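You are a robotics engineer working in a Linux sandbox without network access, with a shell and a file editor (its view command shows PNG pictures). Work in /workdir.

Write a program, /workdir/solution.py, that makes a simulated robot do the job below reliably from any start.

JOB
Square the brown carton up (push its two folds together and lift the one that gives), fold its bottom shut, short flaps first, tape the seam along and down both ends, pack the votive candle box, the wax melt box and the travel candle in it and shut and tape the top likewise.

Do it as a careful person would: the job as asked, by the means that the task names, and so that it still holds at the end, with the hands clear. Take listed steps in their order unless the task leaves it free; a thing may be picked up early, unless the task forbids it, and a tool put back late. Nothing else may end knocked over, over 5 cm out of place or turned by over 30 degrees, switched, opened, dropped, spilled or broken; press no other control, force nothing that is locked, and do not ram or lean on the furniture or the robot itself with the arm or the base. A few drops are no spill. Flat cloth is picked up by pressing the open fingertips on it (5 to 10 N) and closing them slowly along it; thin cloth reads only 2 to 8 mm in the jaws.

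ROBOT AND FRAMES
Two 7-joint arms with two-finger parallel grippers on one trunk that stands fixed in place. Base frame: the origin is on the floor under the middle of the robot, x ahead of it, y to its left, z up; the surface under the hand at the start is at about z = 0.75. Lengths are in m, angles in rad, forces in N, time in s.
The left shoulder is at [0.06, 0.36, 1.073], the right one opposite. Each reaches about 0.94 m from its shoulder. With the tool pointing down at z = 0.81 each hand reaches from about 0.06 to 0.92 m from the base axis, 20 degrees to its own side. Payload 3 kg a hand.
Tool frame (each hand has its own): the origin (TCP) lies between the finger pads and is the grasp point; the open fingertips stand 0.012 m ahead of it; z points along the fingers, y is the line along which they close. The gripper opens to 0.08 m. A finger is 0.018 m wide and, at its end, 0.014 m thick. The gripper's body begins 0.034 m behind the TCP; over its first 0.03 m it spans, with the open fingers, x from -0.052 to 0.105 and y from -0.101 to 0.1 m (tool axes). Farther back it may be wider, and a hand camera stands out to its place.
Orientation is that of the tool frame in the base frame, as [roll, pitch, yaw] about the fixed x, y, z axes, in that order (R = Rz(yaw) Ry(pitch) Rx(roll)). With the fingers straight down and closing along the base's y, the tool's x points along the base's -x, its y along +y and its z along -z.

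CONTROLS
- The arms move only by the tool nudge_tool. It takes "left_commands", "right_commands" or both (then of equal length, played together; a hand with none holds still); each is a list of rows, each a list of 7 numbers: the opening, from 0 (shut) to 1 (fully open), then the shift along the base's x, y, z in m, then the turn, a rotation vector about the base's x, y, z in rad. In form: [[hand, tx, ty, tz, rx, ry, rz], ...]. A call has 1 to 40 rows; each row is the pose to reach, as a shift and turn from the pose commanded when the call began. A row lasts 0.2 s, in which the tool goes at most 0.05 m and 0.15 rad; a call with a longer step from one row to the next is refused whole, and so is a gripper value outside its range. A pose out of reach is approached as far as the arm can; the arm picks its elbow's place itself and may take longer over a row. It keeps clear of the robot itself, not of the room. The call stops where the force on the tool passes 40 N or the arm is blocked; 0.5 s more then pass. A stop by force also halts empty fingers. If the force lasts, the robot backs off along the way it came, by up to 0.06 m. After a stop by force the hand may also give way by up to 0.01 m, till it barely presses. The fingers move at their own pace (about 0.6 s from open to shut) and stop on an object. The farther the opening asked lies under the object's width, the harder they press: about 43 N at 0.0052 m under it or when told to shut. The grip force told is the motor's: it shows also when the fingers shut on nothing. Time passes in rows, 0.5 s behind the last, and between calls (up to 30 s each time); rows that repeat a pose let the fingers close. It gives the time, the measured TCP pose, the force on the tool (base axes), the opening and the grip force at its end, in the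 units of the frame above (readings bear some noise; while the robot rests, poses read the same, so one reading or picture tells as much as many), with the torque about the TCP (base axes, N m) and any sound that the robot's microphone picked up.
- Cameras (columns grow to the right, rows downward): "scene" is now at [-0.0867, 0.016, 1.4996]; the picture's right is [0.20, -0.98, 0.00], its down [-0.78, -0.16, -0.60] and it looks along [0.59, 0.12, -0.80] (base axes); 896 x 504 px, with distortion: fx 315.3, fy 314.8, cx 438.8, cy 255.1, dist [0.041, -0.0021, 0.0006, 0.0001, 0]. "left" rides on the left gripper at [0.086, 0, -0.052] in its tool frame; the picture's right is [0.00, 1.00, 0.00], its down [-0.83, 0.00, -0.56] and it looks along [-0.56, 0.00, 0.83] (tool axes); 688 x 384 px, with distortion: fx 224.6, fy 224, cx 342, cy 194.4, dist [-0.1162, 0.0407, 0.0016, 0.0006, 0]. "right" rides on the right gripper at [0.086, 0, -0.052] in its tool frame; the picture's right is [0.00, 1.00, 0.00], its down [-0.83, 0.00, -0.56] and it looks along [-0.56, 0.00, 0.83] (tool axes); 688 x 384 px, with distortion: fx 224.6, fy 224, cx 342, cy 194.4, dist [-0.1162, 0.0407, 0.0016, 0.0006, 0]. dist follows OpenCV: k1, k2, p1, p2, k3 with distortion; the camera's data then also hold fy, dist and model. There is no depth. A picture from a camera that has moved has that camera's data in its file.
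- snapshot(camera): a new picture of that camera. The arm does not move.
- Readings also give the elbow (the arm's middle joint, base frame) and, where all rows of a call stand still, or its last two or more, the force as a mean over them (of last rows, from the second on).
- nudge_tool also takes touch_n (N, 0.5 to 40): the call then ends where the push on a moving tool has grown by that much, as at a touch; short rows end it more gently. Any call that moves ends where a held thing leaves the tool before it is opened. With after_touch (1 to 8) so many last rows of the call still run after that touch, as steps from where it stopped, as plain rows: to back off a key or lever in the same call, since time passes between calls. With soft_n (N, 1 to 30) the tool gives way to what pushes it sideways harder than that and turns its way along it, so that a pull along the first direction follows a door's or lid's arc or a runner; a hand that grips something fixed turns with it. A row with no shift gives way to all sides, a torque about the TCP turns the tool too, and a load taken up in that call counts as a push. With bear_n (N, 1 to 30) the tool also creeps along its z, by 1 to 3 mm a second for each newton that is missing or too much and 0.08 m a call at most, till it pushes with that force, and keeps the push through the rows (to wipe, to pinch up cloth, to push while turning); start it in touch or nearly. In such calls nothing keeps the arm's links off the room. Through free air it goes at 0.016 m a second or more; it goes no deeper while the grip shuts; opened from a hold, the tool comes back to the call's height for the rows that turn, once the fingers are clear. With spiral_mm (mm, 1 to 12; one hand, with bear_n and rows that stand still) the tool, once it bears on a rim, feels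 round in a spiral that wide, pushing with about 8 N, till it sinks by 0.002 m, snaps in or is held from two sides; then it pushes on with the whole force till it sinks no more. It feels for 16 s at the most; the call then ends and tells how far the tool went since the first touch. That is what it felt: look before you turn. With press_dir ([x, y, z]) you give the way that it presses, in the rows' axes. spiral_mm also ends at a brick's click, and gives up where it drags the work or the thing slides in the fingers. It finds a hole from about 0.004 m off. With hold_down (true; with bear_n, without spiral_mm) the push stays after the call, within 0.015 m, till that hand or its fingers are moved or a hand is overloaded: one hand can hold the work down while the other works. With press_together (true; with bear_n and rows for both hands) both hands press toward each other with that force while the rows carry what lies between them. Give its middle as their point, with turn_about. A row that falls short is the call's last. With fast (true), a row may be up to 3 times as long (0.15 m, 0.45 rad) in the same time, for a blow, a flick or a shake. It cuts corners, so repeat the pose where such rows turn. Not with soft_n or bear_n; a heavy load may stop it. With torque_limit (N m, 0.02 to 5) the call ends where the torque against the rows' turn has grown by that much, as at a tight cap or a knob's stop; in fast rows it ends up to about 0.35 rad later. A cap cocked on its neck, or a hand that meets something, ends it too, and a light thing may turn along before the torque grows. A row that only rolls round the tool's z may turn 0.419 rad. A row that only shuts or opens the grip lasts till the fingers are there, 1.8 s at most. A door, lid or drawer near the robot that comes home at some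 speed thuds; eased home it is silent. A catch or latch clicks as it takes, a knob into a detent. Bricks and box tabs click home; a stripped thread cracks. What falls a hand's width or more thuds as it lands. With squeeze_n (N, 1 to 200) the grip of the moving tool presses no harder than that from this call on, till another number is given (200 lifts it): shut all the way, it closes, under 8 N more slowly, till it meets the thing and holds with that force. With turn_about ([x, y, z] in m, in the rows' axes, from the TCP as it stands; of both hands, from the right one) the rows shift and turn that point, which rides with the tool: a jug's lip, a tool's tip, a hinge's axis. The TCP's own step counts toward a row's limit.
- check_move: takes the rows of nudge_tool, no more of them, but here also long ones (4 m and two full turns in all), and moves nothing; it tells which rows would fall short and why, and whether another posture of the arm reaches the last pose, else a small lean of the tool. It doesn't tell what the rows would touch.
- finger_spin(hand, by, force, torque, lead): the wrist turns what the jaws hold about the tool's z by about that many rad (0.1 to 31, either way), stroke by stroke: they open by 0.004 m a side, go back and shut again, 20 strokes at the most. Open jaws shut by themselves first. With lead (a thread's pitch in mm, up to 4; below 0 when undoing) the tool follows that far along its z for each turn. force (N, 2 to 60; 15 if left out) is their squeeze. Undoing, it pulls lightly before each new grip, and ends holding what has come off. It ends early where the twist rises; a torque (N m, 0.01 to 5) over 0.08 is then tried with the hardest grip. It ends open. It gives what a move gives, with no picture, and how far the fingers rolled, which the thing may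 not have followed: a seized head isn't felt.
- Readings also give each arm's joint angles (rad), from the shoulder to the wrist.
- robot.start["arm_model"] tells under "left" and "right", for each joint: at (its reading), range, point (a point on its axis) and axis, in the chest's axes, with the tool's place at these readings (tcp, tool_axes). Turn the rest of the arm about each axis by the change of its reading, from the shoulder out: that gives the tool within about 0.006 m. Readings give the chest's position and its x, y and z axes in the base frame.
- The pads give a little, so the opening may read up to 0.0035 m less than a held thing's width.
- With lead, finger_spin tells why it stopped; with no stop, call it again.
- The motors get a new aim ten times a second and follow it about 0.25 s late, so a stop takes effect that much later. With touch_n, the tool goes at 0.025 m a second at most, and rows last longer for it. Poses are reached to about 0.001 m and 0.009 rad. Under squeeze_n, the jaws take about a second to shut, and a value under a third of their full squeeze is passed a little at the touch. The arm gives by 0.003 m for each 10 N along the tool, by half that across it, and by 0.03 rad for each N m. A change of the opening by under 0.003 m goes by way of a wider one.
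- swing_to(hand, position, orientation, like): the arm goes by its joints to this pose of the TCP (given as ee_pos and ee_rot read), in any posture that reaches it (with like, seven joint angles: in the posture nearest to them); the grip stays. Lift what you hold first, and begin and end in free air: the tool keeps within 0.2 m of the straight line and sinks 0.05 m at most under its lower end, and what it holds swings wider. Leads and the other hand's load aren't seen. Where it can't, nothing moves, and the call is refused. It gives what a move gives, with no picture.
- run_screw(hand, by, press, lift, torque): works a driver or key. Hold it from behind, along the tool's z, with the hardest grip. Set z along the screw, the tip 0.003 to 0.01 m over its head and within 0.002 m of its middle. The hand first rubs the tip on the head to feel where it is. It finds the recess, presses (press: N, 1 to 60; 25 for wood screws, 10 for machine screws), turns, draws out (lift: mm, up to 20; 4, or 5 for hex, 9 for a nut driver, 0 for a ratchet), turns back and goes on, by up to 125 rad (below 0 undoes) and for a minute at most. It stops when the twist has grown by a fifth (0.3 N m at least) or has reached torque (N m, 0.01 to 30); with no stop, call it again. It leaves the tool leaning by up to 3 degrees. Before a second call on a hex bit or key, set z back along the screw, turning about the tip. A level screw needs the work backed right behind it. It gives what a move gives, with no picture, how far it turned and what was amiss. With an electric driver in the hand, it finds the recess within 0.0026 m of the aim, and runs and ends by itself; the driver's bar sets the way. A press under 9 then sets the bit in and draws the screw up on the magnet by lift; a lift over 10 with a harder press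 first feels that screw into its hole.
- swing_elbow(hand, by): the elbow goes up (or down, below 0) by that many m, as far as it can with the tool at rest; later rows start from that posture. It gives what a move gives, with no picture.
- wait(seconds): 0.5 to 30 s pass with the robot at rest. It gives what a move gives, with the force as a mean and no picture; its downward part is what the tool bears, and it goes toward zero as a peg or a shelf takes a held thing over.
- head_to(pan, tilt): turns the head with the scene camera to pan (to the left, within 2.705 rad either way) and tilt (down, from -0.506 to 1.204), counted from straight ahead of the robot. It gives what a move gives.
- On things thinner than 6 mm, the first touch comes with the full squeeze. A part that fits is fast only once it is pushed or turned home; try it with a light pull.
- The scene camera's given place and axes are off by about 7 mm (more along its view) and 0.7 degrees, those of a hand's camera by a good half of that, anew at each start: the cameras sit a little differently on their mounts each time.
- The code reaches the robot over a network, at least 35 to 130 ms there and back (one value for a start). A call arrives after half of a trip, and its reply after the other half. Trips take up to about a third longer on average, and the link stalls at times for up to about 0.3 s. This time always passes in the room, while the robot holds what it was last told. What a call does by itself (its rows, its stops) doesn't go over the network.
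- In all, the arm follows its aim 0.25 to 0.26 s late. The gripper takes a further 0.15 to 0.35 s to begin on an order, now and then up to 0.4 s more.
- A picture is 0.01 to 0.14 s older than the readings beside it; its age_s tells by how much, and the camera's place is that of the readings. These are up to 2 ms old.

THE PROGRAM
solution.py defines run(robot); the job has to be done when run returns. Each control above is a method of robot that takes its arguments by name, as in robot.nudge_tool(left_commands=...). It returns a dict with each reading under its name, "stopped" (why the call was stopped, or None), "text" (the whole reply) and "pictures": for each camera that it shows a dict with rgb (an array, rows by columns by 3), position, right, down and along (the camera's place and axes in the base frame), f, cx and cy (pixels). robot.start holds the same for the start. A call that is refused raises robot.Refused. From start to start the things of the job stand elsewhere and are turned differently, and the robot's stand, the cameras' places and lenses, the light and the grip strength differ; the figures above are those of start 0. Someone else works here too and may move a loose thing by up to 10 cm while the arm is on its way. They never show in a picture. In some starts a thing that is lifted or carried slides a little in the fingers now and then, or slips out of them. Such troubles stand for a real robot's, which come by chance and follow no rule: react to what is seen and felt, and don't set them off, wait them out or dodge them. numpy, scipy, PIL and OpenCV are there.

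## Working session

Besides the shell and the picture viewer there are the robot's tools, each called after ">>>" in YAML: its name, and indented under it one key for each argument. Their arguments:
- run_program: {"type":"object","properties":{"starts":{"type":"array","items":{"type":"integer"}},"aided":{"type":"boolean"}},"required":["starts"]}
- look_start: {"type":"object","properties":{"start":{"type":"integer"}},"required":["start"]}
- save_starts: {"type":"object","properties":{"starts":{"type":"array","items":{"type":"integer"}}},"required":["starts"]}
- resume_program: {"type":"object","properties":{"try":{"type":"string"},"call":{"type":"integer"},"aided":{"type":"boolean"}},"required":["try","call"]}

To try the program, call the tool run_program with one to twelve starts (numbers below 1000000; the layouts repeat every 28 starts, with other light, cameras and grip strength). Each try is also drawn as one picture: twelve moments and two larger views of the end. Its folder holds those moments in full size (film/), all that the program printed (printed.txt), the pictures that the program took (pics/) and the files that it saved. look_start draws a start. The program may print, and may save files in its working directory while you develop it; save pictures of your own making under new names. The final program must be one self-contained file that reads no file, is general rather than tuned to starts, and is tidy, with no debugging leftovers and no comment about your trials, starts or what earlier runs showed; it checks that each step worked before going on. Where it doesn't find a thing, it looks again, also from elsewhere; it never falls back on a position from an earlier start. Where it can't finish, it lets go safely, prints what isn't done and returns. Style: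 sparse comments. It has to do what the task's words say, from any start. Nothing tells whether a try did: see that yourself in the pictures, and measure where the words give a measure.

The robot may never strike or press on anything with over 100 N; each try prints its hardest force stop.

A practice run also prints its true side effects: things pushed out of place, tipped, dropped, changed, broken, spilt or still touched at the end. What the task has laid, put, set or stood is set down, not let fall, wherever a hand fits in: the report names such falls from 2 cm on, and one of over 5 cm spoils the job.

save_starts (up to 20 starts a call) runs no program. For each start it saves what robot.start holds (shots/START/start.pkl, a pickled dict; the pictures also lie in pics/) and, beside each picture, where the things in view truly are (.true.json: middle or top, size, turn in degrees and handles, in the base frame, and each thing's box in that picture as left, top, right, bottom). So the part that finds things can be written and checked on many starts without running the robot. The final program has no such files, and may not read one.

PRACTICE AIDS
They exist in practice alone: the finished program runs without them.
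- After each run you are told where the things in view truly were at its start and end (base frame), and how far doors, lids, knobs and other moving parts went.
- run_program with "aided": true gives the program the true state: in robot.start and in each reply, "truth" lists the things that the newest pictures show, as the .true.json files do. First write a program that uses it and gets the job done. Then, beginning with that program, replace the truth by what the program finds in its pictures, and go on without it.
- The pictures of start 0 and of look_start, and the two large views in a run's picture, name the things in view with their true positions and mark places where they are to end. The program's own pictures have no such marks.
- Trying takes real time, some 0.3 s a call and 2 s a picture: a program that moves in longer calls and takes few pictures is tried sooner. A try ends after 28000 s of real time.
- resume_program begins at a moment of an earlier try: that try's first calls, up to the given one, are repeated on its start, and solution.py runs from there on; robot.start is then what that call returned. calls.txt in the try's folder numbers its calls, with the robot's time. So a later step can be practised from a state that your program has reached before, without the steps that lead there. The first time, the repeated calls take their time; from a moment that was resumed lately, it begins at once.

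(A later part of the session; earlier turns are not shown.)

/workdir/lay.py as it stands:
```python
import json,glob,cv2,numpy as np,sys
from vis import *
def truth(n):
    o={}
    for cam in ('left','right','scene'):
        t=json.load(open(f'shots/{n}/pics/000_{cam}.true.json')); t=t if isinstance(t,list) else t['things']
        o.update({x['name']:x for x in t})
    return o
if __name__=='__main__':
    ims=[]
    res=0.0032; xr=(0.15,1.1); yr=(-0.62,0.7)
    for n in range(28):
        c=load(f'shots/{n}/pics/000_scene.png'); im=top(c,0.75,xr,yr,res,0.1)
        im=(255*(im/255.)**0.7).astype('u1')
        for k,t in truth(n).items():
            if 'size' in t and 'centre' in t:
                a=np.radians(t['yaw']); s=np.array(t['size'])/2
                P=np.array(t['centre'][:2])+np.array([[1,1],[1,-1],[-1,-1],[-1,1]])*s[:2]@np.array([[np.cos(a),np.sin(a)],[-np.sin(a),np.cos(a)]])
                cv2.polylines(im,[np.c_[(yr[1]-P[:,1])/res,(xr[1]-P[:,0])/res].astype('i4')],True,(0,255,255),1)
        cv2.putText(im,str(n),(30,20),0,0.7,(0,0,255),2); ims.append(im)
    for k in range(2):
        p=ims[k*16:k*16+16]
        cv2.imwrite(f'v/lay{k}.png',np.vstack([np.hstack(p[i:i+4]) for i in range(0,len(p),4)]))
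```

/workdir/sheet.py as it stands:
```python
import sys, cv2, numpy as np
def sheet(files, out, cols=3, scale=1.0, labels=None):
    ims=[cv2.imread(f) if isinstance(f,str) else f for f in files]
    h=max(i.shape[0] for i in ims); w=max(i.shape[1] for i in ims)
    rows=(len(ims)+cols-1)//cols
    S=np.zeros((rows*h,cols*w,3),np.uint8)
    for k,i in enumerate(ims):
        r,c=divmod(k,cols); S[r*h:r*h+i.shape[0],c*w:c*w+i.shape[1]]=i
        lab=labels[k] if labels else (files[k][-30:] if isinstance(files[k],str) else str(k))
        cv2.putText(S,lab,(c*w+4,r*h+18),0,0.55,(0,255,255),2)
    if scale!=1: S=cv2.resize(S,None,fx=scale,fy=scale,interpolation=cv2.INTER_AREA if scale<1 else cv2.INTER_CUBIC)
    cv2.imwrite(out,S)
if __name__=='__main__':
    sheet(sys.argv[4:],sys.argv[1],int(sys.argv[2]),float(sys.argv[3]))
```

```bash
cd /workdir && cat src/b_arm.py src/d_view.py src/e_things.py
```

```text
def lattice(xs, ys, zs, radius):
    return [(x, y, z, radius) for x in xs for y in ys for z in zs]


# Balls (x, y, z, radius) that cover the hand, in the tool frame.
HAND = np.array(
    lattice([0], np.linspace(-0.082, 0.082, 7), [-0.056, -0.088], 0.023)
    + lattice([-0.036], [0], [-0.055, -0.07], 0.02)
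    + lattice([0.092], [0], [-0.062], 0.026)
    + lattice([0.06], [0], [-0.09], 0.018)
    + lattice([0], [0], [-0.135, -0.18], 0.05))
GUN_BALLS = np.array(
    [(-0.072 + 0.028 * np.cos(a), 0.027 + 0.028 * np.sin(a), 0, 0.029) for a in np.arange(8) * np.pi / 4]
    + lattice([0.1, 0.06], [0], [0], 0.018) + lattice([-0.172, -0.145], [-0.025], [-0.014, 0.014], 0.016))
# Balls that cover the links: link, x, y (inward), z from the shoulder with all joints at zero, radius.
LINKS = np.array([
    (1, 0, 0, 0.1, 0.07), (2, 0, 0, 0.2, 0.07), (2, 0.03, 0, 0.28, 0.07),
    (2, 0.0825, 0.045, 0.316, 0.065), (2, 0.0825, -0.045, 0.316, 0.065),
    (3, 0.02, 0, 0.37, 0.07), (3, 0, 0, 0.44, 0.065), (4, 0, 0.01, 0.5, 0.062),
    (4, 0, 0.06, 0.56, 0.045), (4, 0, 0.085, 0.63, 0.04), (4, 0, 0.07, 0.7, 0.058),
    (5, 0, 0, 0.7, 0.055), (5, -0.088, 0, 0.665, 0.052), (5, -0.088, 0, 0.71, 0.052)])


def finger_balls(opening):
    half = opening * 0.04
    return np.array(lattice([-0.002, 0.002], both(half + 0.007), [0.005, -0.004], 0.007) + lattice([0], both(half + 0.012), [-0.021], 0.012))


def hand_balls(poses, *extra):
    """The balls of a hand along a path, in the room."""
    balls = np.vstack([HAND, *extra])
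    return np.vstack([np.column_stack([p + balls[:, :3] @ R.T, balls[:, 3]]) for p, R in dense(poses)])


def clearance(balls, blocks):
    return min([1.0] + [(block.distance(balls[:, :3]) - balls[:, 3]).min() for block in blocks])


class Arm:
    def __init__(self, side, model, chest):
        self.side, self.limits = side, np.array(model['range'], float)
        self.points = np.array(model['point'], float) + chest
        self.axes = np.array([unit(a) for a in model['axis']])
        self.cross = np.array([np.cross(np.eye(3), a) for a in self.axes])
        self.tcp = np.array(model['tcp'], float) + chest
        self.tool = Rotation.from_matrix(np.array(model['tool_axes']).T).as_matrix()
        self.zero = np.array(model['at'], float)
        R, t = self.links(np.zeros((1, 7)))
        link = LINKS[:, 0].astype(int)
        upright = vec(*self.points[0, :2], chest[2]) + LINKS[:, 1:4] * [1, -OUT[side], 1]
        self.link, self.balls = link, np.einsum('bji,bj->bi', R[0, link], upright - t[0, link])

    def links(self, q):
        d = (q - self.zero)[:, :, None, None]
        r = np.eye(3) + np.sin(d) * self.cross + (1 - np.cos(d)) * (self.cross @ self.cross)
        shift = self.points - np.einsum('njab,jb->nja', r, self.points)
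        R, t = r.copy(), shift.copy()
        for j in range(1, 7):
            R[:, j] = R[:, j - 1] @ r[:, j]
            t[:, j] = t[:, j - 1] + np.einsum('nab,nb->na', R[:, j - 1], shift[:, j])
        return R, t

    def forward(self, q):
        R, t = self.links(q)
        p = R[:, 6] @ self.tcp + t[:, 6]
        axes = np.einsum('njab,jb->nja', R, self.axes)
        points = np.einsum('njab,jb->nja', R, self.points) + t
        J = np.concatenate([cross(axes, p[:, None] - points), axes], 2).transpose(0, 2, 1)
        return p, R[:, 6] @ self.tool, J

    def approach(self, q, pose, damping=1e-5, most=0.4):
        p, R, J = self.forward(q)
        error = np.concatenate([pose[0] - p, rotvec(pose[1] @ R.transpose(0, 2, 1))], 1)
        JJ = J @ J.transpose(0, 2, 1) + damping * np.eye(6)
        dq = np.einsum('nij,ni->nj', J, np.linalg.solve(JJ, error[..., None])[..., 0])
        return q + dq * np.minimum(1, most / (np.abs(dq).max(1, keepdims=True) + 1e-9)), np.abs(error).max(1)

    def postures(self, pose, near):
        """Postures with the elbow up that reach a pose."""
        rng = np.random.default_rng(0)
        low, high = vec(-1.6, -0.9, -1.6, 1.0, -2.4, 0.0, -3.3), vec(1.6, 1.2, 1.6, 2.9, 2.4, 2.6, 1.8)
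        q = np.vstack([near + rng.normal(0, 0.35, (40, 7)), rng.uniform(low, high, (120, 7))])
        for k in range(30):
            q, error = self.approach(q, pose, 1e-3 if k < 24 else 1e-6)
            q = np.clip(q, *self.limits.T)
        q = q[(error < 1e-3) & (np.abs(q[:, [0, 2]]) < 2.2).all(1)]
        return q[np.unique(np.round(q / 0.25), axis=0, return_index=True)[1]] if len(q) else q

    def follow(self, q, poses):
        """The joints' least motion along the poses, and how far it falls short of them."""
        track, short = [], np.zeros(len(q))
        for pose in poses:
            q = self.approach(self.approach(q, pose)[0], pose)[0]
            q, error = self.approach(q, pose)
            short = np.maximum(short, error)
            track.append(q)
        return np.stack(track, 1), short

    def body(self, q, extra=()):
        """Balls of links, hand and load for joint angles of any leading shape."""
        R, t = self.links(q.reshape(-1, 7))
        hand = np.vstack([HAND, *extra])
        at = np.concatenate([np.einsum('nbij,bj->nbi', R[:, self.link], self.balls) + t[:, self.link],
                             np.einsum('nij,bj->nbi', R[:, 6], hand[:, :3] @ self.tool.T + self.tcp) + t[:, 6, None]], 1)
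        return at.reshape(*q.shape[:-1], -1, 3), np.concatenate([LINKS[:, 4], hand[:, 3]])

    def ease(self, track):
        """How far a track keeps from the joints' limits and from singular postures."""
        limit = np.minimum(track - self.limits[:, 0], self.limits[:, 1] - track).min((1, 2))
        J = self.forward(track.reshape(-1, 7))[2] * vec(3, 3, 3, 1, 1, 1)[:, None]
        agility = np.linalg.svd(J, compute_uv=False)[:, -1].reshape(track.shape[:2]).min(1)
        return limit, agility


# Colours as ranges of log(red / green), log(blue / green) and log(green), each counted from the table's.
COLOURS = {
    'table': ((-0.13, 0.17), (-0.17, 0.15), (-9, 9)),
    'card': ((0.28, 0.8), (-0.65, -0.04), (-9, 9)),
    'carton': ((0.26, 1.0), (-1.9, -0.02), (-9, 9)),
    'red': ((1.0, 9), (-0.45, 0.5), (-9, 9)),
    'green': ((-9, -0.17), (-0.8, 0.2), (-9, 9)),
    'purple': ((0.3, 9), (0.5, 9), (-9, 9)),
    'blue': ((-9, 0.1), (0.45, 9), (-9, 9)),
    'white': ((0.12, 0.38), (0.07, 0.34), (-0.35, 9))}
MOUNT_SPREAD = {'scene': [0.007] * 3 + [0.012] * 3, 'left': [0.004] * 3 + [0.007] * 3, 'right': [0.004] * 3 + [0.007] * 3}


class Camera:
    def __init__(self, name):
        self.name, self.mount, self.table = name, np.zeros(6), vec(-0.25, -0.23, 4.7)


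class View:
    """A picture without its distortion; the balls are what hides the room in it."""

    def __init__(self, camera, picture, balls=()):
        self.camera, self.position = camera, np.array(picture['position'], float)
        self.axes = np.column_stack([picture['right'], picture['down'], picture['along']]).astype(float)
        self.focal, self.middle = vec(picture['f'], picture['fy']), vec(picture['cx'], picture['cy'])
        K = np.array([[self.focal[0], 0, self.middle[0]], [0, self.focal[1], self.middle[1]], [0, 0, 1]])
        raw = np.ascontiguousarray(picture['rgb'])
        self.size = raw.shape[1::-1]
        maps = cv2.initUndistortRectifyMap(K, np.array(picture['dist'], float), None, K, self.size, cv2.CV_32FC1)
        self.rgb = cv2.remap(raw, *maps, cv2.INTER_CUBIC).astype(np.float32)
        clear = cv2.erode(cv2.remap(np.ones(raw.shape[:2], np.uint8), *maps, cv2.INTER_NEAREST), np.ones((5, 5)), borderValue=0)
        for centre, radius in balls:
            at, depth = self.project(centre)
            if depth > radius + 0.02 and np.abs(at).max() < 5000:
                slant = np.linalg.norm(centre - self.position) / depth
                cv2.circle(clear, tuple(map(int, at)), int(self.focal[0] * radius / depth * slant), 0, -1)
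        self.clear = clear > 0
        log = np.log(cv2.GaussianBlur(self.rgb, (0, 0), 0.8) + 6)
        tone = np.dstack([log[..., 0] - log[..., 1], log[..., 2] - log[..., 1], log[..., 1]])
        like = (np.abs(tone - camera.table)[..., :2] < 0.16).all(-1) & self.clear
        if like.sum() > 8000:
            camera.table = np.median(tone[like], 0)
        self.tone, self.masks = tone - camera.table, {}

    def mask(self, colour):
        if colour not in self.masks:
            if colour.startswith('not '):
                self.masks[colour] = ~self.mask(colour[4:]) & self.clear
            else:
                low, high = np.array(COLOURS[colour]).T
                self.masks[colour] = ((self.tone > low) & (self.tone < high)).all(-1) & self.clear
        return self.masks[colour]

    def project(self, points, mount=None):
        mount = self.camera.mount if mount is None else mount
        p = ((points - self.position) @ self.axes - mount[:3]) @ turn(mount[3:])
        return p[..., :2] / np.maximum(p[..., 2:], 1e-3) * self.focal + self.middle, p[..., 2]

    def pick(self, image, pixels):
        at = np.rint(np.clip(pixels, 0, np.subtract(self.size, 1))).astype(int)
        return image[at[..., 1], at[..., 0]]

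    def shows(self, colour, points):
        """1 where a point shows the colour, -1 where it shows another, 0 where it is not in view."""
        return self.pick(2 * self.mask(colour).astype(np.int8) - self.clear, self.project(points)[0])

    def outline(self, parts):
        """Points on the outline of convex parts: two corner numbers and a share each, and their outward normals."""
        cover, found, first = np.zeros(self.size[::-1], np.uint8), [], 0
        for part in parts:
            at, depth = self.project(part)
            if depth.min() > 0.015:
                hull = cv2.convexHull(at.astype(np.float32), returnPoints=False).ravel()
                cv2.fillConvexPoly(cover, np.rint(at[hull] * 16).astype(np.int32), 1, shift=4)
                for i, j in zip(hull, np.roll(hull, -1)):
                    along = at[j] - at[i]
                    length = np.linalg.norm(along)
                    n = min(150, int(length / 4 + 0.75))
                    found += [(first + i, first + j, (k + 0.5) / n, along[1] / length, -along[0] / length) for k in range(n)]
            first += len(part)
        found = np.reshape(found, (-1, 5))
        at = self.project(on_edges(np.vstack(parts), found))[0]
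        free = (self.pick(cover, at + 2 * found[:, 3:]) == 0) & (self.pick(cover, at + 4 * found[:, 3:]) == 0)
        keep = free & self.pick(self.clear, at)
        return found[keep], at[keep]

    def edges(self, parts, inside, outside, reach):
        """For points of the outline, the nearest place where the one colour gives way to the other."""
        found, at = self.outline(parts)
        if not len(found):
            return found, at, 0
        normal, offsets = found[:, None, 3:], np.arange(-reach - 4, reach + 5)
        line = at[:, None] + normal * offsets[:, None]
        a, b = self.pick(self.mask(inside), line) * 1.0, self.pick(self.mask(outside), line) * 1.0
        step = sum(a[:, 4 - k:len(offsets) - 4 - k] + b[:, 4 + k:len(offsets) - 4 + k] for k in (1, 2, 3, 4))
        best = np.argmax(step - np.abs(offsets[4:-4]) * 0.8 / reach, 1)
        line = (at + normal[:, 0] * (best - reach)[:, None])[:, None] + normal * np.arange(-3.5, 3.6, 0.5)[:, None]
        colour = cv2.remap(self.rgb, line.astype(np.float32), None, cv2.INTER_LINEAR)
        near, far = colour[:, :3].mean(1), colour[:, -3:].mean(1)
        mix = np.einsum('nki,ni->nk', colour - far[:, None], near - far) / (((near - far) ** 2).sum(1, keepdims=True) + 1)
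        edge = line[:, 0] + normal[:, 0] * (0.5 * np.clip(mix, 0, 1).sum(1) - 0.25)[:, None]
        keep = step[np.arange(len(best)), best] >= 6
        return found[keep], edge[keep], len(found)


def on_edges(corners, found):
    a, b = corners[found[:, 0].astype(int)], corners[found[:, 1].astype(int)]
    return a + (b - a) * found[:, 2:3]


class Model:
    """A thing's looks: convex parts that depend on some values, set down at x, y and yaw."""

    def __init__(self, parts, inside, outside=None, values=(), spread=()):
        self.parts, self.inside, self.outside = parts, inside, outside or 'not ' + inside
        self.values, self.spread, self.play = np.array(values, float), np.array(spread, float), (0.03, 0.03, 0.3)

    def placed(self, state):
        frame = Frame(*state[:3])
        return [frame.o + part @ frame.R.T for part in self.parts(*state[3:])]

    def sample(self, count=60):
        rng, parts = np.random.default_rng(1), self.parts(*self.values)
        sizes = np.array([np.sort(np.ptp(part, axis=0))[1:].prod() for part in parts])
        return np.vstack([rng.dirichlet(np.full(len(part), 1.2 / len(part)), int(np.ceil(count * size / sizes.sum()))) @ part
                          for part, size in zip(parts, sizes)])


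class Fit:
    """The states of some models that best explain their outlines; cameras that are named are set right as well."""

    def __init__(self, views, models, frames, cameras=(), reaches=(14, 7, 4)):
        start = np.concatenate([[*f.o[:2], f.yaw, *m.values] for m, f in zip(models, frames)] + [np.zeros(6)] * len(cameras))
        spread = np.concatenate([[*m.play, *m.spread] for m in models] + [MOUNT_SPREAD[c.name] for c in cameras])
        cuts = np.cumsum([3 + len(m.values) for m in models] + [6] * len(cameras))[:-1]

        def misses(x, pairs):
            blocks = np.split(start + x * spread, cuts)
            corners = [np.vstack(m.placed(state)) for m, state in zip(models, blocks)]
            mounts = dict(zip(cameras, blocks[len(models):]))
            return np.concatenate([((view.project(on_edges(corners[k], found), mounts.get(view.camera))[0] - edge) * found[:, 3:]).sum(1)
                                   for view, k, found, edge, _ in pairs])

        x = np.zeros(len(start))
        x[len(x) - 6 * len(cameras):] = np.ravel([c.mount / MOUNT_SPREAD[c.name] for c in cameras])
        for reach in reaches:
            states = np.split(start + x * spread, cuts)
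            pairs = [(view, k, *view.edges(m.placed(states[k]), m.inside, m.outside, reach)) for view in views for k, m in enumerate(models)]
            for scale in (reach / 2, reach / 3, reach / 5, reach / 5):
                miss = misses(x, pairs)
                J = np.column_stack([(misses(x + 1e-3 * e, pairs) - miss) / 1e-3 for e in np.eye(len(x))])
                weight = 0.25 / (1 + (miss / scale) ** 2) ** 2
                H = J.T @ (J * weight[:, None]) + np.eye(len(x))
                x = x - np.linalg.solve(H, J.T @ (weight * miss) + x)
            states = np.split(start + x * spread, cuts)
            for camera, mount in zip(cameras, states[len(models):]):
                camera.mount = mount
        self.states = states[:len(models)]
        self.frame, self.values = Frame(*states[0][:3]), states[0][3:]
        self.doubt = (np.sqrt(np.diag(np.linalg.inv(H))) * spread)[:3]
        self.count = int((np.abs(misses(x, pairs)) < 1.5).sum())
        self.agree = self.count / max(1, sum(len(pair[2]) for pair in pairs))
        self.found = self.count / max(1, sum(pair[4] for pair in pairs))
        self.pairs = pairs  # DEV


def search(views, clues, places, yaws):
    """Tries points (colour, points, weight) at each place and yaw; gives the marks by yaw and place."""
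    marks = np.zeros((len(yaws), len(places)))
    for k, yaw in enumerate(yaws):
        for colour, points, weight in clues:
            at = places[:, None] + points @ turn(EZ, yaw).T
            seen = np.array([view.shows(colour, at) for view in views])
            marks[k] += weight * ((seen > 0).sum(0) / np.maximum(np.abs(seen).sum(0), 1)).mean(1)
    return marks


def best_place(views, clues, places, yaws):
    marks = search(views, clues, places, yaws)
    k, i = np.unravel_index(np.argmax(marks), marks.shape)
    return Frame(*places[i, :2], yaws[k]), marks[k, i]


def grid(frame, xs, ys, step):
    x, y = np.meshgrid(np.arange(xs[0], xs[1] + 1e-6, step), np.arange(ys[0], ys[1] + 1e-6, step))
    return frame.o + np.column_stack([x.ravel(), y.ravel()]) @ frame.R[:, :2].T


def box(xs, ys, zs):
    return np.array([(x, y, z) for x in xs for y in ys for z in zs], float)


def drum(x, y, radius, zs):
    return np.array([(x + radius * np.cos(a), y + radius * np.sin(a), z) for a in np.arange(20) * np.pi / 10 for z in zs])


def flat_parts():
    """The flat carton's walls and flaps; the fold that stays is at +y, the bottom flaps are at -x."""
    def panel(half, *ends):
        return np.vstack([box(both(half), (y,), (z - CARD / 2, z + CARD / 2)) for y, z in ends])
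    return [part for long, short, end in ((0.048, 0.048, FOLD), (0.1183, 0.1145, FOLD - 0.003)) for part in (
        panel(long, (end, 0.002), (-0.03, 0.002)), panel(short, (-0.03, 0.002), (-end, 0.002)),
        panel(short, (end, 0.006), (0.03, 0.0105)), panel(long, (0.03, 0.0105), (-end, 0.0105)))]


def gun_parts():
    """The red handle and hub of the tape gun lying on its side, from the place where it is held."""
    section = [(y * (0.0065 + 0.0045 * np.cos(a)), GUN_MIDDLE + z * (0.0103 + 0.0045 * np.sin(a)))
               for y in (-1, 1) for z in (-1, 1) for a in (0, np.pi / 4, np.pi / 2)]
    return [np.array([(x, y, z) for x in (-0.1155, 0.0117) for y, z in section]), drum(0.0716, 0.0266, 0.0383, (0.053,))]


# How the carton may stand: the turn from upright, and whether the lower flaps are shut.
STANCES = {'tube': (turn(EY, -np.pi / 2) @ turn(EZ, np.pi / 2), False), 'inverted': (np.eye(3), False),
           'side': (turn(EY, np.pi / 2), True), 'upright': (np.eye(3), True)}


def carton_parts(stance, shear, *angles):
    """The squared carton: its walls and its upper flaps (left, right, far, near), then the lower ones."""
    R, shut = STANCES[stance]
    parts = [box(both(HALF_LONG + CARD / 2), both(HALF_WIDE + CARD / 2), (-TALL / 2 - shut * CARD / 2, TALL / 2 - CARD / 2))]
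    hinges = [(EY, HALF_WIDE, 0.099, TALL / 2), (-EY, HALF_WIDE, 0.099, TALL / 2),
              (EX, HALF_LONG, 0.067, TALL / 2 - CARD), (-EX, HALF_LONG, 0.067, TALL / 2 - CARD)]
    for k, angle in enumerate(angles):
        (out, half, width, height), up = hinges[k % 4], EZ if k < 4 else -EZ
        axes = [up * np.cos(angle) - out * np.sin(angle), np.cross(up, out), up * np.sin(angle) + out * np.cos(angle)]
        parts.append(out * half + up * height + box((0, FLAP), both(width), both(CARD / 2)) @ axes)
    parts = [(part + np.outer(part[:, 1], EX * np.tan(shear))) @ R.T for part in parts]
    lift = {'tube': HALF_WIDE + CARD / 2, 'side': HALF_LONG + CARD / 2}.get(stance, RIM.get(stance, 0) - TALL / 2)
    return [part + EZ * lift for part in parts]


def carton_model(stance, long=0.0, short=0.0):
    lower = [] if STANCES[stance][1] else [0] * 4
    values, spread = [0, long, long, short, short] + lower, [3, 8, 8, 8, 8] + [2] * len(lower)
    return Model(lambda *v: carton_parts(stance, *v), 'carton', 'table', np.multiply(values, DEG), np.multiply(spread, DEG))


FLAT = Model(flat_parts, 'card', 'table')
GUN = Model(gun_parts, 'red')
GOODS = {'votive candle box': ('green', (0.09, 0.046, 0.04)), 'wax melt box': ('purple', (0.085, 0.05, 0.028)),
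         'travel candle': ('blue', (0.056, 0.056, 0.04))}
LEAFLET = Model(lambda: [np.vstack([box((0, 0.193), both(0.21), (0,)), box((0.0965,), both(0.21), (0.265,))])], 'white')


def goods_model(name):
    colour, (long, wide, tall) = GOODS[name]
    return Model(lambda: [drum(0, 0, wide / 2, (0, tall)) if long == wide else box(both(long / 2), both(wide / 2), (0, tall))], colour)


def find_table(views):
    """The table's front left corner, with x along its depth."""
    cells = grid(Frame(0, 0, 0), (0.1, 1.4), (-0.9, 1.0), 0.005)
    seen = np.array([view.shows('table', cells) for view in views])
    green = ((seen > 0).sum(0) > 0.4 * np.abs(seen).sum(0)).reshape(-1, len(np.unique(cells[:, 0])))
    green = cells[ndimage.binary_opening(green, iterations=3).ravel()]
    if len(green) < 3000:
        raise Failed('the table is not in view')

    def sharpness(yaw):
        depth = green @ turn(EZ, yaw)[:, 0]
        return np.maximum(0, 0.03 - np.abs(depth - np.percentile(depth, 0.1))).sum()

    yaw = max(np.arange(-65, 65, 0.5) * DEG, key=sharpness)
    local = green @ turn(EZ, yaw)
    return Frame(*(turn(EZ, yaw) @ vec(np.percentile(local[:, 0], 0.3) - 0.002, np.percentile(local[:, 1], 99.9) + 0.005, 0))[:2], yaw)


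def find_leaflets(views, table):
    """The standing leaflets, by the middle of their front foot."""
    ys = np.linspace(-0.2, 0.2, 14)
    face = np.array([(0.364 * z, y, z) for y in ys for z in (0.006, 0.012)] + [(0.364 * z, y, z) for y in both(0.203) for z in (0.03, 0.06, 0.09)])
    around = np.array([(-0.01, y, 0) for y in ys] + [(x, y, 0) for y in both(0.222) for x in (-0.005, 0.005, 0.015)])
    clues, found = [('white', face, 1), ('white', around, -1)], []
    places, yaws = grid(table, (0.2, 0.66), (-1.5, -0.15), 0.01), table.yaw + np.arange(-16, 17, 2) * DEG
    marks = search(views, clues, places, yaws)
    while marks.max() > 0.33 and len(found) < 3:
        k, i = np.unravel_index(np.argmax(marks), marks.shape)
        rough = Frame(*places[i, :2], yaws[k])
        found.append(best_place(views, clues, grid(rough, both(0.012), both(0.03), 0.003), rough.yaw + np.arange(-3, 4) * DEG)[0])
        found[-1].mark = marks.max()  # DEV
        marks[:, np.abs(rough.local(places)[:, 1]) < 0.4] = 0
    return found


def find_flat(views, places):
    ring = np.array([(x, y, 0) for x in both(0.13) for y in np.linspace(-0.16, 0.16, 8)] + [(x, y, 0) for y in both(0.182) for x in np.linspace(-0.11, 0.11, 6)])
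    inner = np.array([(x, y, 0.01) for x in np.linspace(-0.105, 0.105, 6) for y in np.linspace(-0.157, 0.157, 8)])
    return best_place(views, [('card', inner, 1), ('card', ring, -0.5)], places, np.arange(-90, 90, 6) * DEG)


def slot_side(views, frame):
    """Positive if the dark slots between the flaps lie toward the frame's +y."""
    def darkest(view, y):
        points = np.array([[frame.at(x, y + dy, 0.011) for x in (-0.1, -0.085, -0.07, 0.07, 0.085, 0.1)] for dy in np.linspace(-0.012, 0.012, 17)])
        at = view.project(points)[0]
        light = view.pick(view.tone[..., 2], at)
        return ((np.median(light, 0) - light.min(0)) * view.pick(view.clear, at).all(0)).mean()
    return sum(darkest(view, 0.03) - darkest(view, -0.03) for view in views)


def find(views, model, places, yaws):
    return best_place(views, [(model.inside, model.sample(), 1)], places, yaws)


def find_clutter(views, table, known):
    """Blocks over the parts of the table that something covers which is none of the known parts."""
    step, xs, ys = 0.01, (0.02, 0.68), (-1.5, -0.03)
    cells = grid(table, xs, ys, step)
    free, covered = np.zeros(len(cells), bool), np.zeros(len(cells), bool)
    for view in views:
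        explained = np.zeros(view.size[::-1], np.uint8)
        for part in known:
            at, depth = view.project(part)
            if depth.min() > 0.015:
                cv2.fillConvexPoly(explained, cv2.convexHull(np.rint(at).astype(np.int32)), 1)
        seen = view.shows('table', cells)
        free |= seen > 0
        covered |= (seen < 0) & (view.pick(cv2.dilate(explained, np.ones((11, 11))), view.project(cells)[0]) == 0)
    taken = (covered & ~free).reshape(-1, int(round((xs[1] - xs[0]) / step)) + 1)
    labels = ndimage.label(ndimage.binary_opening(taken, np.ones((4, 4))))[0]
    return [Block(table, xs[0] + step * vec(cols.start - 1, cols.stop), ys[0] + step * vec(rows.start - 1, rows.stop), (0, 0.12))
            for rows, cols in ndimage.find_objects(labels)]


def blocks_of(name, frame):
    if name in GOODS:
        long, wide, tall = GOODS[name][1]
        return [Block(frame, both(long / 2), both(wide / 2), (0, tall))]
    if name == 'tape gun':
        return [Block(frame, (-0.12, 0.03), (-0.012, 0.03), (0, 0.045)), Block(frame, (0.018, 0.126), (-0.027, 0.081), (0, 0.056)),
                Block(frame, (0.02, 0.188), (-0.045, 0), (0, 0.058))]
    if name == 'leaflet':
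        return [Block(frame, (0, 0.193), both(0.21), (0, 0.265), 0.364)]
    return [Block(frame, (-1, 1), (0, 1), (-1, 2)), Block(frame, (-1, 1), (-0.07, 1), (0.21, 0.26)), Block(frame, (0.7, 2), (-3, 1), (-1, 2))]


def corners_of(block):
    low, high = block.middle - block.half, block.middle + block.half
    corners = box(*zip(low, high))
    corners[:, 0] -= np.sign(corners[:, 0] - block.middle[0]) * block.taper * corners[:, 2]
    return block.frame.o + corners @ block.frame.R.T
```

```bash
cd /workdir && tail -32 runs/046_start25/printed.txt; ls runs/046_start25 runs/046_start25/pics | tail -40; tail -50 runs/046_start25/calls.txt | cut -c1-150; cat last.sh; ls exp
```

```text
141 moved L 0,1,0 R 0,0,0 sq84
149 SEE inverted (0.5139, 0.0839, 3.0) err -1,-1,-0.1 v 6 2 1 -1 3 [inve n211 a0.90 f0.43; inve n211 a0.90 f0.43] sq84
158 on short L 0,0,6 R -1,0,0 sq84
162 short L 0,-1,2 R 0,0,0 Br104 sq87
167 on short L 0,0,6 R 0,1,0 Br53 sq87
172 short L 2,-1,4 R 0,0,0 Bl106 Br63 sq87
177 SEE inverted (0.5146, 0.0838, 2.8) err 1,-0,0.0 v 3 -3 1 50 50 [inve n213 a0.84 f0.39; inve n217 a0.85 f0.40] Bl54 Br53 sq87
189 held L 1,0,6 R 0,0,0 Bl92 Br91 sq87
194 right 45 L 1,0,5 R 2,0,7 Bf45 Bl93 Br92 sq87
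  AUDIT 194 apart -0.003
  AUDIT 198 apart -0.005
200 right 90 L 0,0,-1 R -1,0,20 B= sq87
  AUDIT 200 apart -0.003
206 right shut L 1,0,0 R 2,0,6 B= sq87
222 left shut L -2,-4,7 R 2,1,4 B= sq87
225 seam held L -4,1,18 R 0,0,0 B= sq87
229 SEE tape (0.6441, -0.1999, -3.3) err -6,1,0.7 [tape n151 a0.93 f0.92]
  AUDIT 229 apart -0.003
  AUDIT 230 right limit 0.69 agility 0.42 ['tape gun -0.002']
  AUDIT 233 right limit 0.67 agility 0.42 ['tape gun -0.002']
  AUDIT 234 right limit 0.67 agility 0.42 ['tape gun -0.024']
240 gun 0.0217 39.8 L -4,0,15 R 0,-1,-3 B= sq87
258 far wall -0.0123 rest [ 5.1 -0.9 -5.1] L -5,0,19 R 9,0,-4 B= sq87
264 top -0.0040 rips 2 L -1,-1,16 R 1,0,4 B= sq87
268 middle rips 5 L -3,0,19 R 2,1,4 B= sq87
276 pinned L -1,-2,11 R 0,1,5 B= sq87
291 rounded L -1,-1,11 R 1,1,-4 B= sq87
292 near wall 0.0010 L -1,-1,11 R 0,0,-4 B= sq87
294 down rips 11 L -2,-1,12 R 0,0,-4 B= sq87
304 cut 72 False L -1,-2,11 R -5,0,2 B= sq87
Not done: the tape was not cut
work:1786 seal:1741 tape:1728 
012_right.json
012_right.png
034_scene.json
034_scene.png
035_left.json
035_left.png
036_right.json
036_right.png
056_scene.json
056_scene.png
057_left.json
057_left.png
058_right.json
058_right.png
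074_scene.json
074_scene.png
075_left.json
075_left.png
076_right.json
076_right.png
092_scene.json
092_scene.png
093_left.json
093_left.png
094_right.json
094_right.png
118_right.json
118_right.png
119_scene.json
119_scene.png
123_right.json
123_right.png
126_right.json
126_right.png
167_scene.json
167_scene.png
168_left.json
168_left.png
169_right.json
169_right.png
94 225.2 s nudge_tool
95 228.7 s nudge_tool
96 228.7 s snapshot
97 228.9 s snapshot
98 230.4 s nudge_tool
99 232.6 s nudge_tool
100 234.5 s nudge_tool
101 234.6 s snapshot
102 236.3 s nudge_tool
103 239.5 s nudge_tool
104 239.6 s snapshot
105 244.2 s nudge_tool
106 246.1 s nudge_tool
107 247.2 s wait
108 248.0 s nudge_tool
109 248.8 s nudge_tool
110 249.6 s nudge_tool
111 250.4 s nudge_tool
112 251.2 s nudge_tool
113 252.1 s nudge_tool
114 252.9 s nudge_tool
115 253.7 s nudge_tool
116 254.5 s nudge_tool
117 255.3 s nudge_tool
118 256.1 s nudge_tool
119 256.9 s nudge_tool
120 257.7 s nudge_tool
121 264.1 s nudge_tool
122 267.7 s nudge_tool
123 269.3 s nudge_tool
124 270.6 s nudge_tool
125 272.6 s nudge_tool
126 273.8 s nudge_tool
127 274.6 s nudge_tool
128 275.4 s nudge_tool
129 276.2 s nudge_tool
130 282.3 s nudge_tool
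131 290.6 s nudge_tool
132 291.6 s nudge_tool
133 294.4 s nudge_tool
134 296.4 s nudge_tool
135 297.7 s nudge_tool
136 299.0 s nudge_tool
137 300.3 s nudge_tool
138 301.7 s nudge_tool
139 302.9 s nudge_tool
140 304.1 s nudge_tool
141 304.2 s snapshot
142 304.4 s snapshot
143 304.6 s snapshot
#!/bin/bash
cd /workdir; d=$(ls -d runs/* | tail -1); echo $d; cut -c1-${W:-260} $d/printed.txt | tail -${N:-80}
f=$(ls $d/x*.png 2>/dev/null); [ -n "$f" ] && python3 sheet.py v/a.png ${1:-3} ${2:-0.7} $f
e1.py
e10.py
e11.py
e2.py
e3.py
e4.py
e5.py
e6.py
e7.py
e8.py
e9.py
ops.py
ops2.py
```

```bash
cd /workdir && grep -n "def tape" -A75 exp/ops2.py | head -150; python3 sheet.py v/a.png 2 1.0 runs/046_start25/pics/118_right.png runs/046_start25/pics/123_right.png runs/046_start25/pics/126_right.png runs/046_start25/pics/169_right.png
```

```text
(no output)
```

View /workdir/v/a.png

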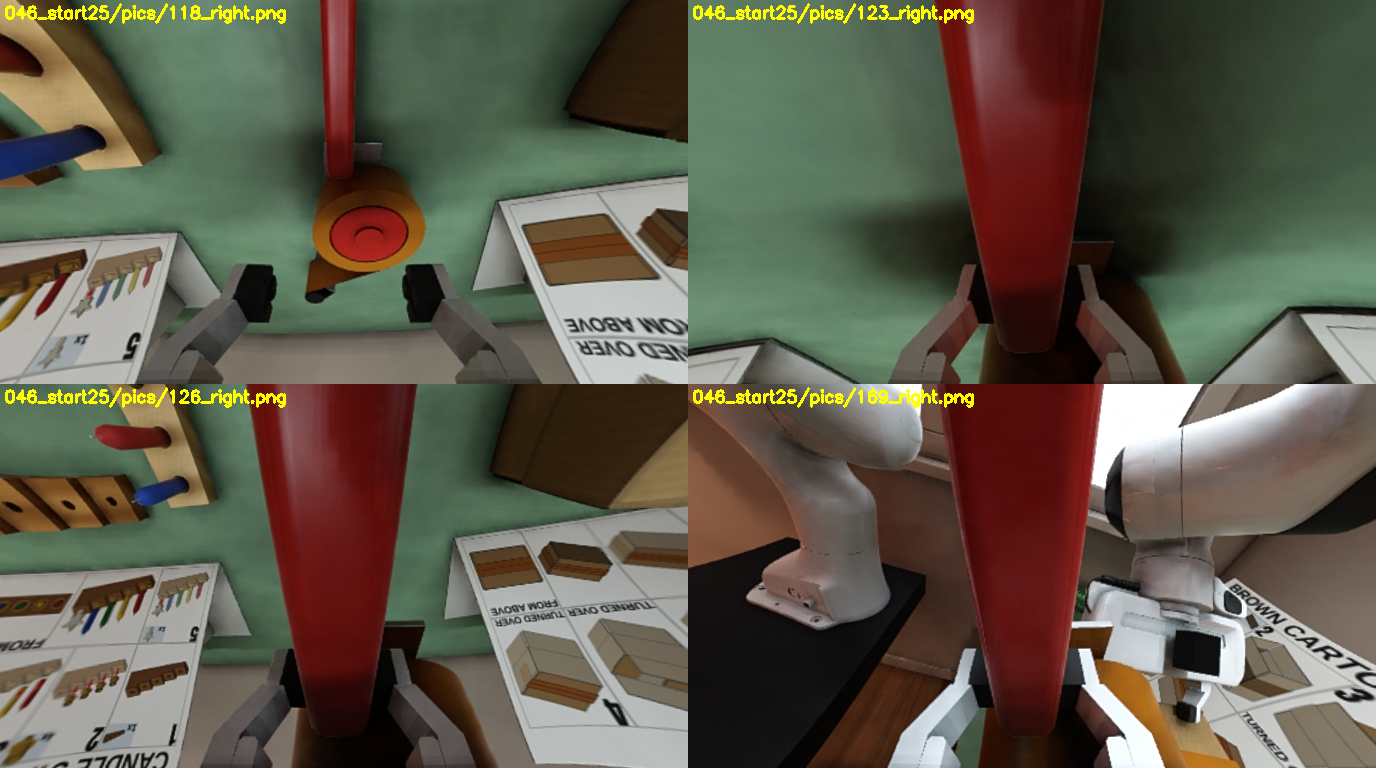

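```bash
cd /workdir && grep -ln "snap" exp/*.py; grep -n "^def \|^class " exp/ops.py exp/ops2.py; grep -n "def gun_pose" -A110 exp/ops.py exp/ops2.py | cut -d- -f3- | head -170
```

```text
exp/e1.py
exp/e2.py
exp/e3.py
exp/e4.py
exp/e5.py
exp/e6.py
exp/e7.py
exp/e8.py
exp/e9.py
exp/ops.py
exp/ops2.py
exp/ops.py:2:def clasp_pose(frame, side, half, centre, pitch, lean=50 * DEG):
exp/ops.py:6:def tip_over(rig, frame, half, z0, z1, dx=0.0, p0=-35, p1=55, top=0.155):
exp/ops.py:26:def flap_pose(hinge, out, angle, r, R, gap=0.0, face=1):
exp/ops.py:33:def arc(a, b, step=6):
exp/ops.py:36:def edge_pose(hinge, out, length, angle, R, force):
exp/ops.py:42:def carton_now(rig, facing=0.0):
exp/ops.py:48:def fold_short(rig, f, rim, to=106):
exp/ops.py:62:def pin_pose(f, point, azimuth=135, lean=30):
exp/ops.py:65:def edge_point(hinge, out, length, angle, force):
exp/ops.py:69:def fold_long(rig, f, rim):
exp/ops.py:100:def gun_pose(f, x, z, H, y=0.0, du=0.0035):
exp/ops.py:104:def take_gun(rig, later):
exp/ops.py:115:def yaw_by_flap(rig, side, f, goal, edge, top):
exp/ops.py:132:def stand_by(rig, side, f, lateral=0.16, z=0.33):
exp/ops2.py:2:def tip(rig, start, end, half, grab, pitches, outline):
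exp/ops2.py:30:def box(x0, x1, z1): return [(x0, 0), (x1, 0), (x0, z1), (x1, z1)]
exp/ops2.py:32:def carton_now(rig, facing=0.0, end='top'):
exp/ops2.py:39:def spread_long(rig, f, rim):
exp/ops2.py:50:def pack(rig, f, name, x, flip, bottom, depth):
exp/ops2.py:76:def fold_long_top(rig, f, rim):
exp/ops.py:100:def gun_pose(f, x, z, H, y=0.0, du=0.0035):
    G = f.R @ turn(EY, H * DEG) @ turn(EX, np.pi / 2)
    return f.at(x, y, z) + G @ vec(UG + du, 0.031, 0), G @ DOWN

def take_gun(rig, later):
    g = T(rig)['red tape gun']; G = turn(EZ, g['yaw'] * DEG)
    grasp = (np.array(g['handles'][0]) + G[:, 0] * (UG + 0.238), G @ DOWN); print('grasp', grasp[0], g['yaw'])
    rig.room.pop('red tape gun')
    rig.reach('right', [raised(grasp, 0.12), grasp, raised(grasp, 0.3)] + later, 0.7)
    rig.go({'right': [raised(grasp, 0.02), grasp]}, step=0.02)
    rig.set_grip('right', 0)
    rig.go({'right': [raised(grasp, 0.02)]}, step=0.005)
    rig.go({'right': [raised(grasp, 0.3)]}, step=0.02); state(rig, f'gun {rig.width("right")}')
    return grasp

def yaw_by_flap(rig, side, f, goal, edge, top):
    """edge: +1/-1 which long flap (frame y)"""
    def at(frame, z, flip): return placed(frame.at(0, edge * 0.072, z), turn(EZ, frame.yaw + flip) @ DOWN)
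    frames = [Frame(*(f.o + (goal.o - f.o) * k)[:2], f.yaw + (goal.yaw - f.yaw) * k) for k in np.linspace(0, 1, 10)]
    options = []
    for flip in (0, np.pi):
        path = [at(f, top + 0.04, flip), at(f, top - 0.025, flip)] + [at(g, top - 0.023, flip) for g in frames] + [at(goal, top + 0.04, flip)]
        options.append((rig.best(side, path)[0][0], flip, path))
    print([o[:2] for o in options])
    path = max(options, key=lambda o: o[0])[2]
    rig.reach(side, path, 0.5)
    rig.go({side: [path[1]]}, step=0.02)
    rig.set_grip(side, 0); state(rig, f'pinched {rig.width(side)}')
    rig.go({side: path[2:-1]}, step=0.01, angle=0.07); state(rig, 'turned')
    rig.set_grip(side, 0.5)
    rig.go({side: path[-1:]}); state(rig, 'free')

def stand_by(rig, side, f, lateral=0.16, z=0.33):
    rig.reach(side, [(f.at(0, OUT[side] * lateral, z), leaning(OUT[side] * f.y, 10 * DEG))])
```

```bash
cd /workdir && grep -n "UG" exp/*.py | head; grep -ln "rip" exp/e*.py; cat exp/e7.py | head -90; ls runs/046_start25/film; grep -n "tape gun" runs/046_start25/*.txt | head
```

```text
exp/ops.py:99:UG = -0.175
exp/ops.py:102:    return f.at(x, y, z) + G @ vec(UG + du, 0.031, 0), G @ DOWN
exp/ops.py:106:    grasp = (np.array(g['handles'][0]) + G[:, 0] * (UG + 0.238), G @ DOWN); print('grasp', grasp[0], g['yaw'])
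exp/e5.py
exp/e7.py
exp/e8.py
exp/e9.py
def run(robot):
    rig = Rig(robot); g = Frame(0.440, 0.082, 0.3 * DEG); snap(rig); true_room(rig); rig.room.pop('red tape gun', 0); rig.grip['right'] = 0
    def st(tag): state(rig, f'{tag} {rig.torque("right")[1]}')
    rig.go({'right': [gun_pose(g, 0.13, 0.115, 100)]}, step=0.02)
    rig.go({'right': [gun_pose(g, 0.117, 0.115, 100)]}, step=0.005)
    rig.go({'right': [gun_pose(g, 0.111, 0.115, 100)]}, step=0.002); st('wall')
    rig.go({'right': [gun_pose(g, 0.111, 0.162, 100)]}, step=0.005); st('up')
    for a in (30, 60, 90):
        rig.go({'right': [gun_pose(g, 0.1015 + 0.0095 * np.cos(a * DEG), 0.163 + 0.0115 * np.sin(a * DEG), 100 - a / 6)]}, step=0.002); st(f'a {a}')
    for x in (0.08, 0.0):
        rig.go({'right': [gun_pose(g, x, 0.1745, 85)]}, step=0.005); st(f'x {x}')
    rig.go({'left': [rig.shifted('left', EZ * 0.03)]}, step=0.005); st('left up')
    side = pin_pose(g, g.at(0.03, 0.06, 0.169), 90, 45)
    rig.go({'left': [rig.shifted('left', vec(-0.02, 0.1, 0.02))]})
    rig.reach('left', [raised(side, 0.03), side], 0.9)
    snap(rig)
    rig.go({'left': [raised(side, 0.003)]}, step=0.01); rig.go({'left': [raised(side, -0.003)]}, step=0.002); st('pinned')
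    for x, H in ((-0.05, 65), (-0.1015, 40)):
        rig.go({'right': [gun_pose(g, x, 0.1745, H)]}, step=0.005); st(f'x {x}')
    snap(rig)
00_0s.png
01_37s.png
02_50s.png
03_77s.png
04_99s.png
05_118s.png
06_149s.png
07_167s.png
08_189s.png
09_229s.png
10_273s.png
11_305s.png
runs/046_start25/printed.txt:40:  AUDIT 230 right limit 0.69 agility 0.42 ['tape gun -0.002']
runs/046_start25/printed.txt:41:  AUDIT 233 right limit 0.67 agility 0.42 ['tape gun -0.002']
runs/046_start25/printed.txt:42:  AUDIT 234 right limit 0.67 agility 0.42 ['tape gun -0.024']
```

```bash
cd /workdir && head -5 runs/046_start25/calls.txt; head -30 runs/046_start25/printed.txt | cut -c1-220; cat off.py; cat cache.py; cat t4.py
```

```text
1 9.1 s nudge_tool
2 12.4 s nudge_tool
3 12.6 s snapshot
4 12.8 s snapshot
5 12.9 s snapshot
12 SEE tape (0.6406, -0.1997, -3.7) err -9,1,0.3 [wax  n22 a0.46 f0.41 m0.86; trav n37 a0.65 f0.65 m0.92; all n1980 a0.94 f0.94]
12 SEE voti (0.5757, 0.5282, 170.3) err -2,0,0.3 []
12 SEE wax  (0.5353, 0.3872, 144.6) err -2,-1,0.6 []
12 SEE trav (0.4307, 0.3604, -3.7) err -1,0,0.0 []
12 SEE flat (0.5383, 0.1204, -3.1) err -1,0,0.1 v [] sq2
table (0.3432, 0.6536, 0.5) leaflets [(0.6994, 0.1931, 7.5), (0.7474, -0.6269, -0.5)] clutter [(0.41, -0.86, 0.69, -0.5), (0.46, -0.49, 0.65, -0.38)]
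mounts [ 1  4 -8 -2  8 -3] [-1  3  2 -3  1 -1] [ 2  1  6 -9  3  2]
site (0.5100, 0.0850, 3.0) turning (0.5100, 0.0850, 3.0)
flat (0.5383, 0.1204, -3.1) to (0.5383, 0.1204, -3.1)
38 SEE flat (0.5384, 0.1207, -3.2) err -1,0,-0.0 v [flat n606 a0.94 f0.94] sq2
50 pushed -0.1705 0.1999 L 0,20,1 R 0,-19,3 sq2
52 opened 25 L 0,10,-2 R -1,-9,2 sq24
56 opened 60 L -1,2,-1 R 0,-4,1 sq57
58 opened 85 L 0,12,10 R -2,-10,6 sq79
67 creased L 0,-1,0 R -1,-4,9 sq135
77 SEE tube (0.5391, 0.1151, -3.2) err -1,-0,-0.4 v 4 -7 0 -1 -2 [tube n247 a0.83 f0.52] sq86
94 clasped -0.0031 [(-32, 52), (-32, 52)] L -1,7,0 R 1,-6,1 sq89
99 carried L -1,8,0 R 1,-10,0 sq89
100 set down L -2,10,5 R 2,-6,5 sq89
118 SEE inverted (0.5078, 0.0847, 93.2) err -2,-1,0.1 v 0 -1 -1 -1 1 [inve n263 a0.82 f0.58] sq89
134 pinched right 0.0029 L 0,0,0 R -2,0,0 sq89
141 moved L 0,1,0 R 0,0,0 sq84
149 SEE inverted (0.5139, 0.0839, 3.0) err -1,-1,-0.1 v 6 2 1 -1 3 [inve n211 a0.90 f0.43; inve n211 a0.90 f0.43] sq84
158 on short L 0,0,6 R -1,0,0 sq84
162 short L 0,-1,2 R 0,0,0 Br104 sq87
167 on short L 0,0,6 R 0,1,0 Br53 sq87
172 short L 2,-1,4 R 0,0,0 Bl106 Br63 sq87
177 SEE inverted (0.5146, 0.0838, 2.8) err 1,-0,0.0 v 3 -3 1 50 50 [inve n213 a0.84 f0.39; inve n217 a0.85 f0.40] Bl54 Br53 sq87
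189 held L 1,0,6 R 0,0,0 Bl92 Br91 sq87
194 right 45 L 1,0,5 R 2,0,7 Bf45 Bl93 Br92 sq87
import pickle, glob, json, sys, time
src = ''.join(open(f).read() for f in sorted(glob.glob('/workdir/src/[a-y]_*.py'))) + open('/workdir/src/z_dev.py').read()
exec(src)
class Fake:
    def __init__(s, n):
        s.start = pickle.load(open(f'/workdir/shots/{n}/start.pkl', 'rb'))
def fake(n): return Rig(Fake(n))
from off import *
from tv import views_of
from lay import truth
for n in map(int,sys.argv[1:]):
    rig=fake(n); cams,V=views_of(rig)
    table=find_table(V); L=find_leaflets(V,table); places=grid(table,(0.02,0.68),(-1.4,-0.03),0.015)
    models=[FLAT,GUN]; frames=[find_flat(V,places)[0],find(V,GUN,places,np.arange(0,360,12)*DEG)[0]]
    for name in GOODS:
        m=goods_model(name); models.append(m); frames.append(find(V,m,places,np.arange(0,180,20 if 'box' in name else 180)*DEG)[0])
    F=Fit(V,models,frames,list(cams.values()),(16,10,6,4)); f=F.frame
    if slot_side(V,f)<0: f=f.moved(yaw=np.pi)
    at={k:Frame(*s) for k,s in zip(['tape gun',*GOODS],F.states[1:])}
    if n==22: at['travel candle']=Frame(*truth(n)['travel candle']['centre'][:2],0)
    known=[corners_of(b) for k,fr in at.items() for b in blocks_of(k,fr)]+[corners_of(b) for l in L for b in blocks_of('leaflet',l)]+FLAT.placed([*f.o[:2],f.yaw])
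    cl=find_clutter(V,table,known)
    P=lambda f:(*f.o[:2],f.yaw)
    pickle.dump(dict(table=P(table),L=[P(l) for l in L],flat=P(f),at={k:P(v) for k,v in at.items()},clutter=[((b.middle-b.half)[:2],(b.middle+b.half)[:2]) for b in cl]),open(f'shots/{n}/scene.pkl','wb'))
    print(n,table,f,len(L),[(corners_of(b)[:,:2].min(0).round(2).tolist(),corners_of(b)[:,:2].max(0).round(2).tolist()) for b in cl],flush=True)
import off
from off import *
def scene(n):
    rig=fake(n); d=pickle.load(open(f'shots/{n}/scene.pkl','rb')); table=Frame(*d['table'])
    rig.room={'walls':blocks_of('walls',table),'leaflets':[b for l in d['L'] for b in blocks_of('leaflet',Frame(*l))],
      'clutter':[Block(table,(a[0]-.01,b[0]+.01),(a[1]-.01,b[1]+.01),(0,0.12)) for a,b in d['clutter'] if 0.1<a[0]<0.5 and b[1]<-0.8 and b[1]>-1.2]}
    at={k:Frame(*v) for k,v in d['at'].items()}
    rig.room.update({k:blocks_of(k,v) for k,v in at.items()})
    return rig,table,Frame(*d['flat']),at
if __name__=='__main__':
  off.VERBOSE=sys.argv[1]=='v'
  for n in map(int,sys.argv[2:]):
    rig,table,flat,at=scene(n); P=Planner(rig,table); t=time.time()
    try:
        site,balls=P.work_site(); h=P.hindering(balls)
        M=lambda moves:(lambda m:f'{min(m):.2f}@{np.argmin(m)}')([rig.choose(w,P.ignore)[0] for w in moves])
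        print(n,'site',site,M(closing_moves(site)),end=' ')
        c,b1=P.turning_site(site,h); h=P.hindering(np.vstack([balls,b1])); print('turn',c if c is not site else '=',M(turning_moves(site,c)),[k[0] for k in h],end=' ')
        g,b2=P.squaring_site(flat,c,h)
        print('flat',flat,'->',g if g is not flat else 'stay',[k[0] for k in P.hindering(b2) if k not in h],f'{time.time()-t:.0f}s',end=' ')
        need=np.vstack([balls,b1,b2]); rig.room['carton']=[Block(flat,both(0.1185),both(0.17),(0,0.013))]
        for k in GOODS:
            m=rig.choose(packing_ways(k,at[k],site),(k,'carton',*list(GOODS)[:list(GOODS).index(k)]))[0]
            if k in P.hindering(need) or m<0.3:
                p=P.parking(k,at[k],site,need,0.08); print(k[0],f'{m:.1f}',at[k],p,f"{rig.choose(moving_ways(k,at[k],p,0.08),(k,))[0]:.1f}",end='; '); rig.room[k]=blocks_of(k,p)
        print(f'{time.time()-t:.0f}s',flush=True)
    except Failed as e: print(n,e,f'{time.time()-t:.0f}s',flush=True)
```

```bash
cd /workdir && tail -12 runs/046_start7/printed.txt | cut -c1-220; python3 sheet.py v/a.png 2 0.8 runs/046_start25/film/10_273s.png runs/046_start25/film/11_305s.png runs/046_start7/film/11_*.png runs/046_start25/film/09_229s.png
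```

```text
49 pushed -0.1699 0.1995 L -3,18,4 R 1,-19,3 sq2
51 opened 25 L -1,11,-1 R 2,-11,3 sq25
54 opened 60 L 1,4,0 R 0,-4,1 sq58
56 opened 85 L -2,11,10 R 2,-10,8 sq79
65 creased L 0,0,0 R -1,-4,12 sq135
75 SEE tube (0.4843, 0.0803, 4.7) err -0,-1,-0.1 v 4 -4 5 -1 -1 [tube n273 a0.82 f0.55] sq86
91 clasped -0.0034 [(-32, 52), (-32, 52)] L -1,6,0 R 2,-8,1 sq89
96 carried L 0,9,0 R 0,-8,0 sq89
98 set down L 0,8,0 R 1,-8,2 sq90
115 SEE inverted (0.5083, 0.0843, 92.7) err -2,-1,-0.4 v 0 -1 0 0 0 [inve n263 a0.83 f0.57] sq89
Not done: there is no clear way for the left arm
work:1785 carry_by_flap:1593 enter:1434 enter:393 reach:429 
```

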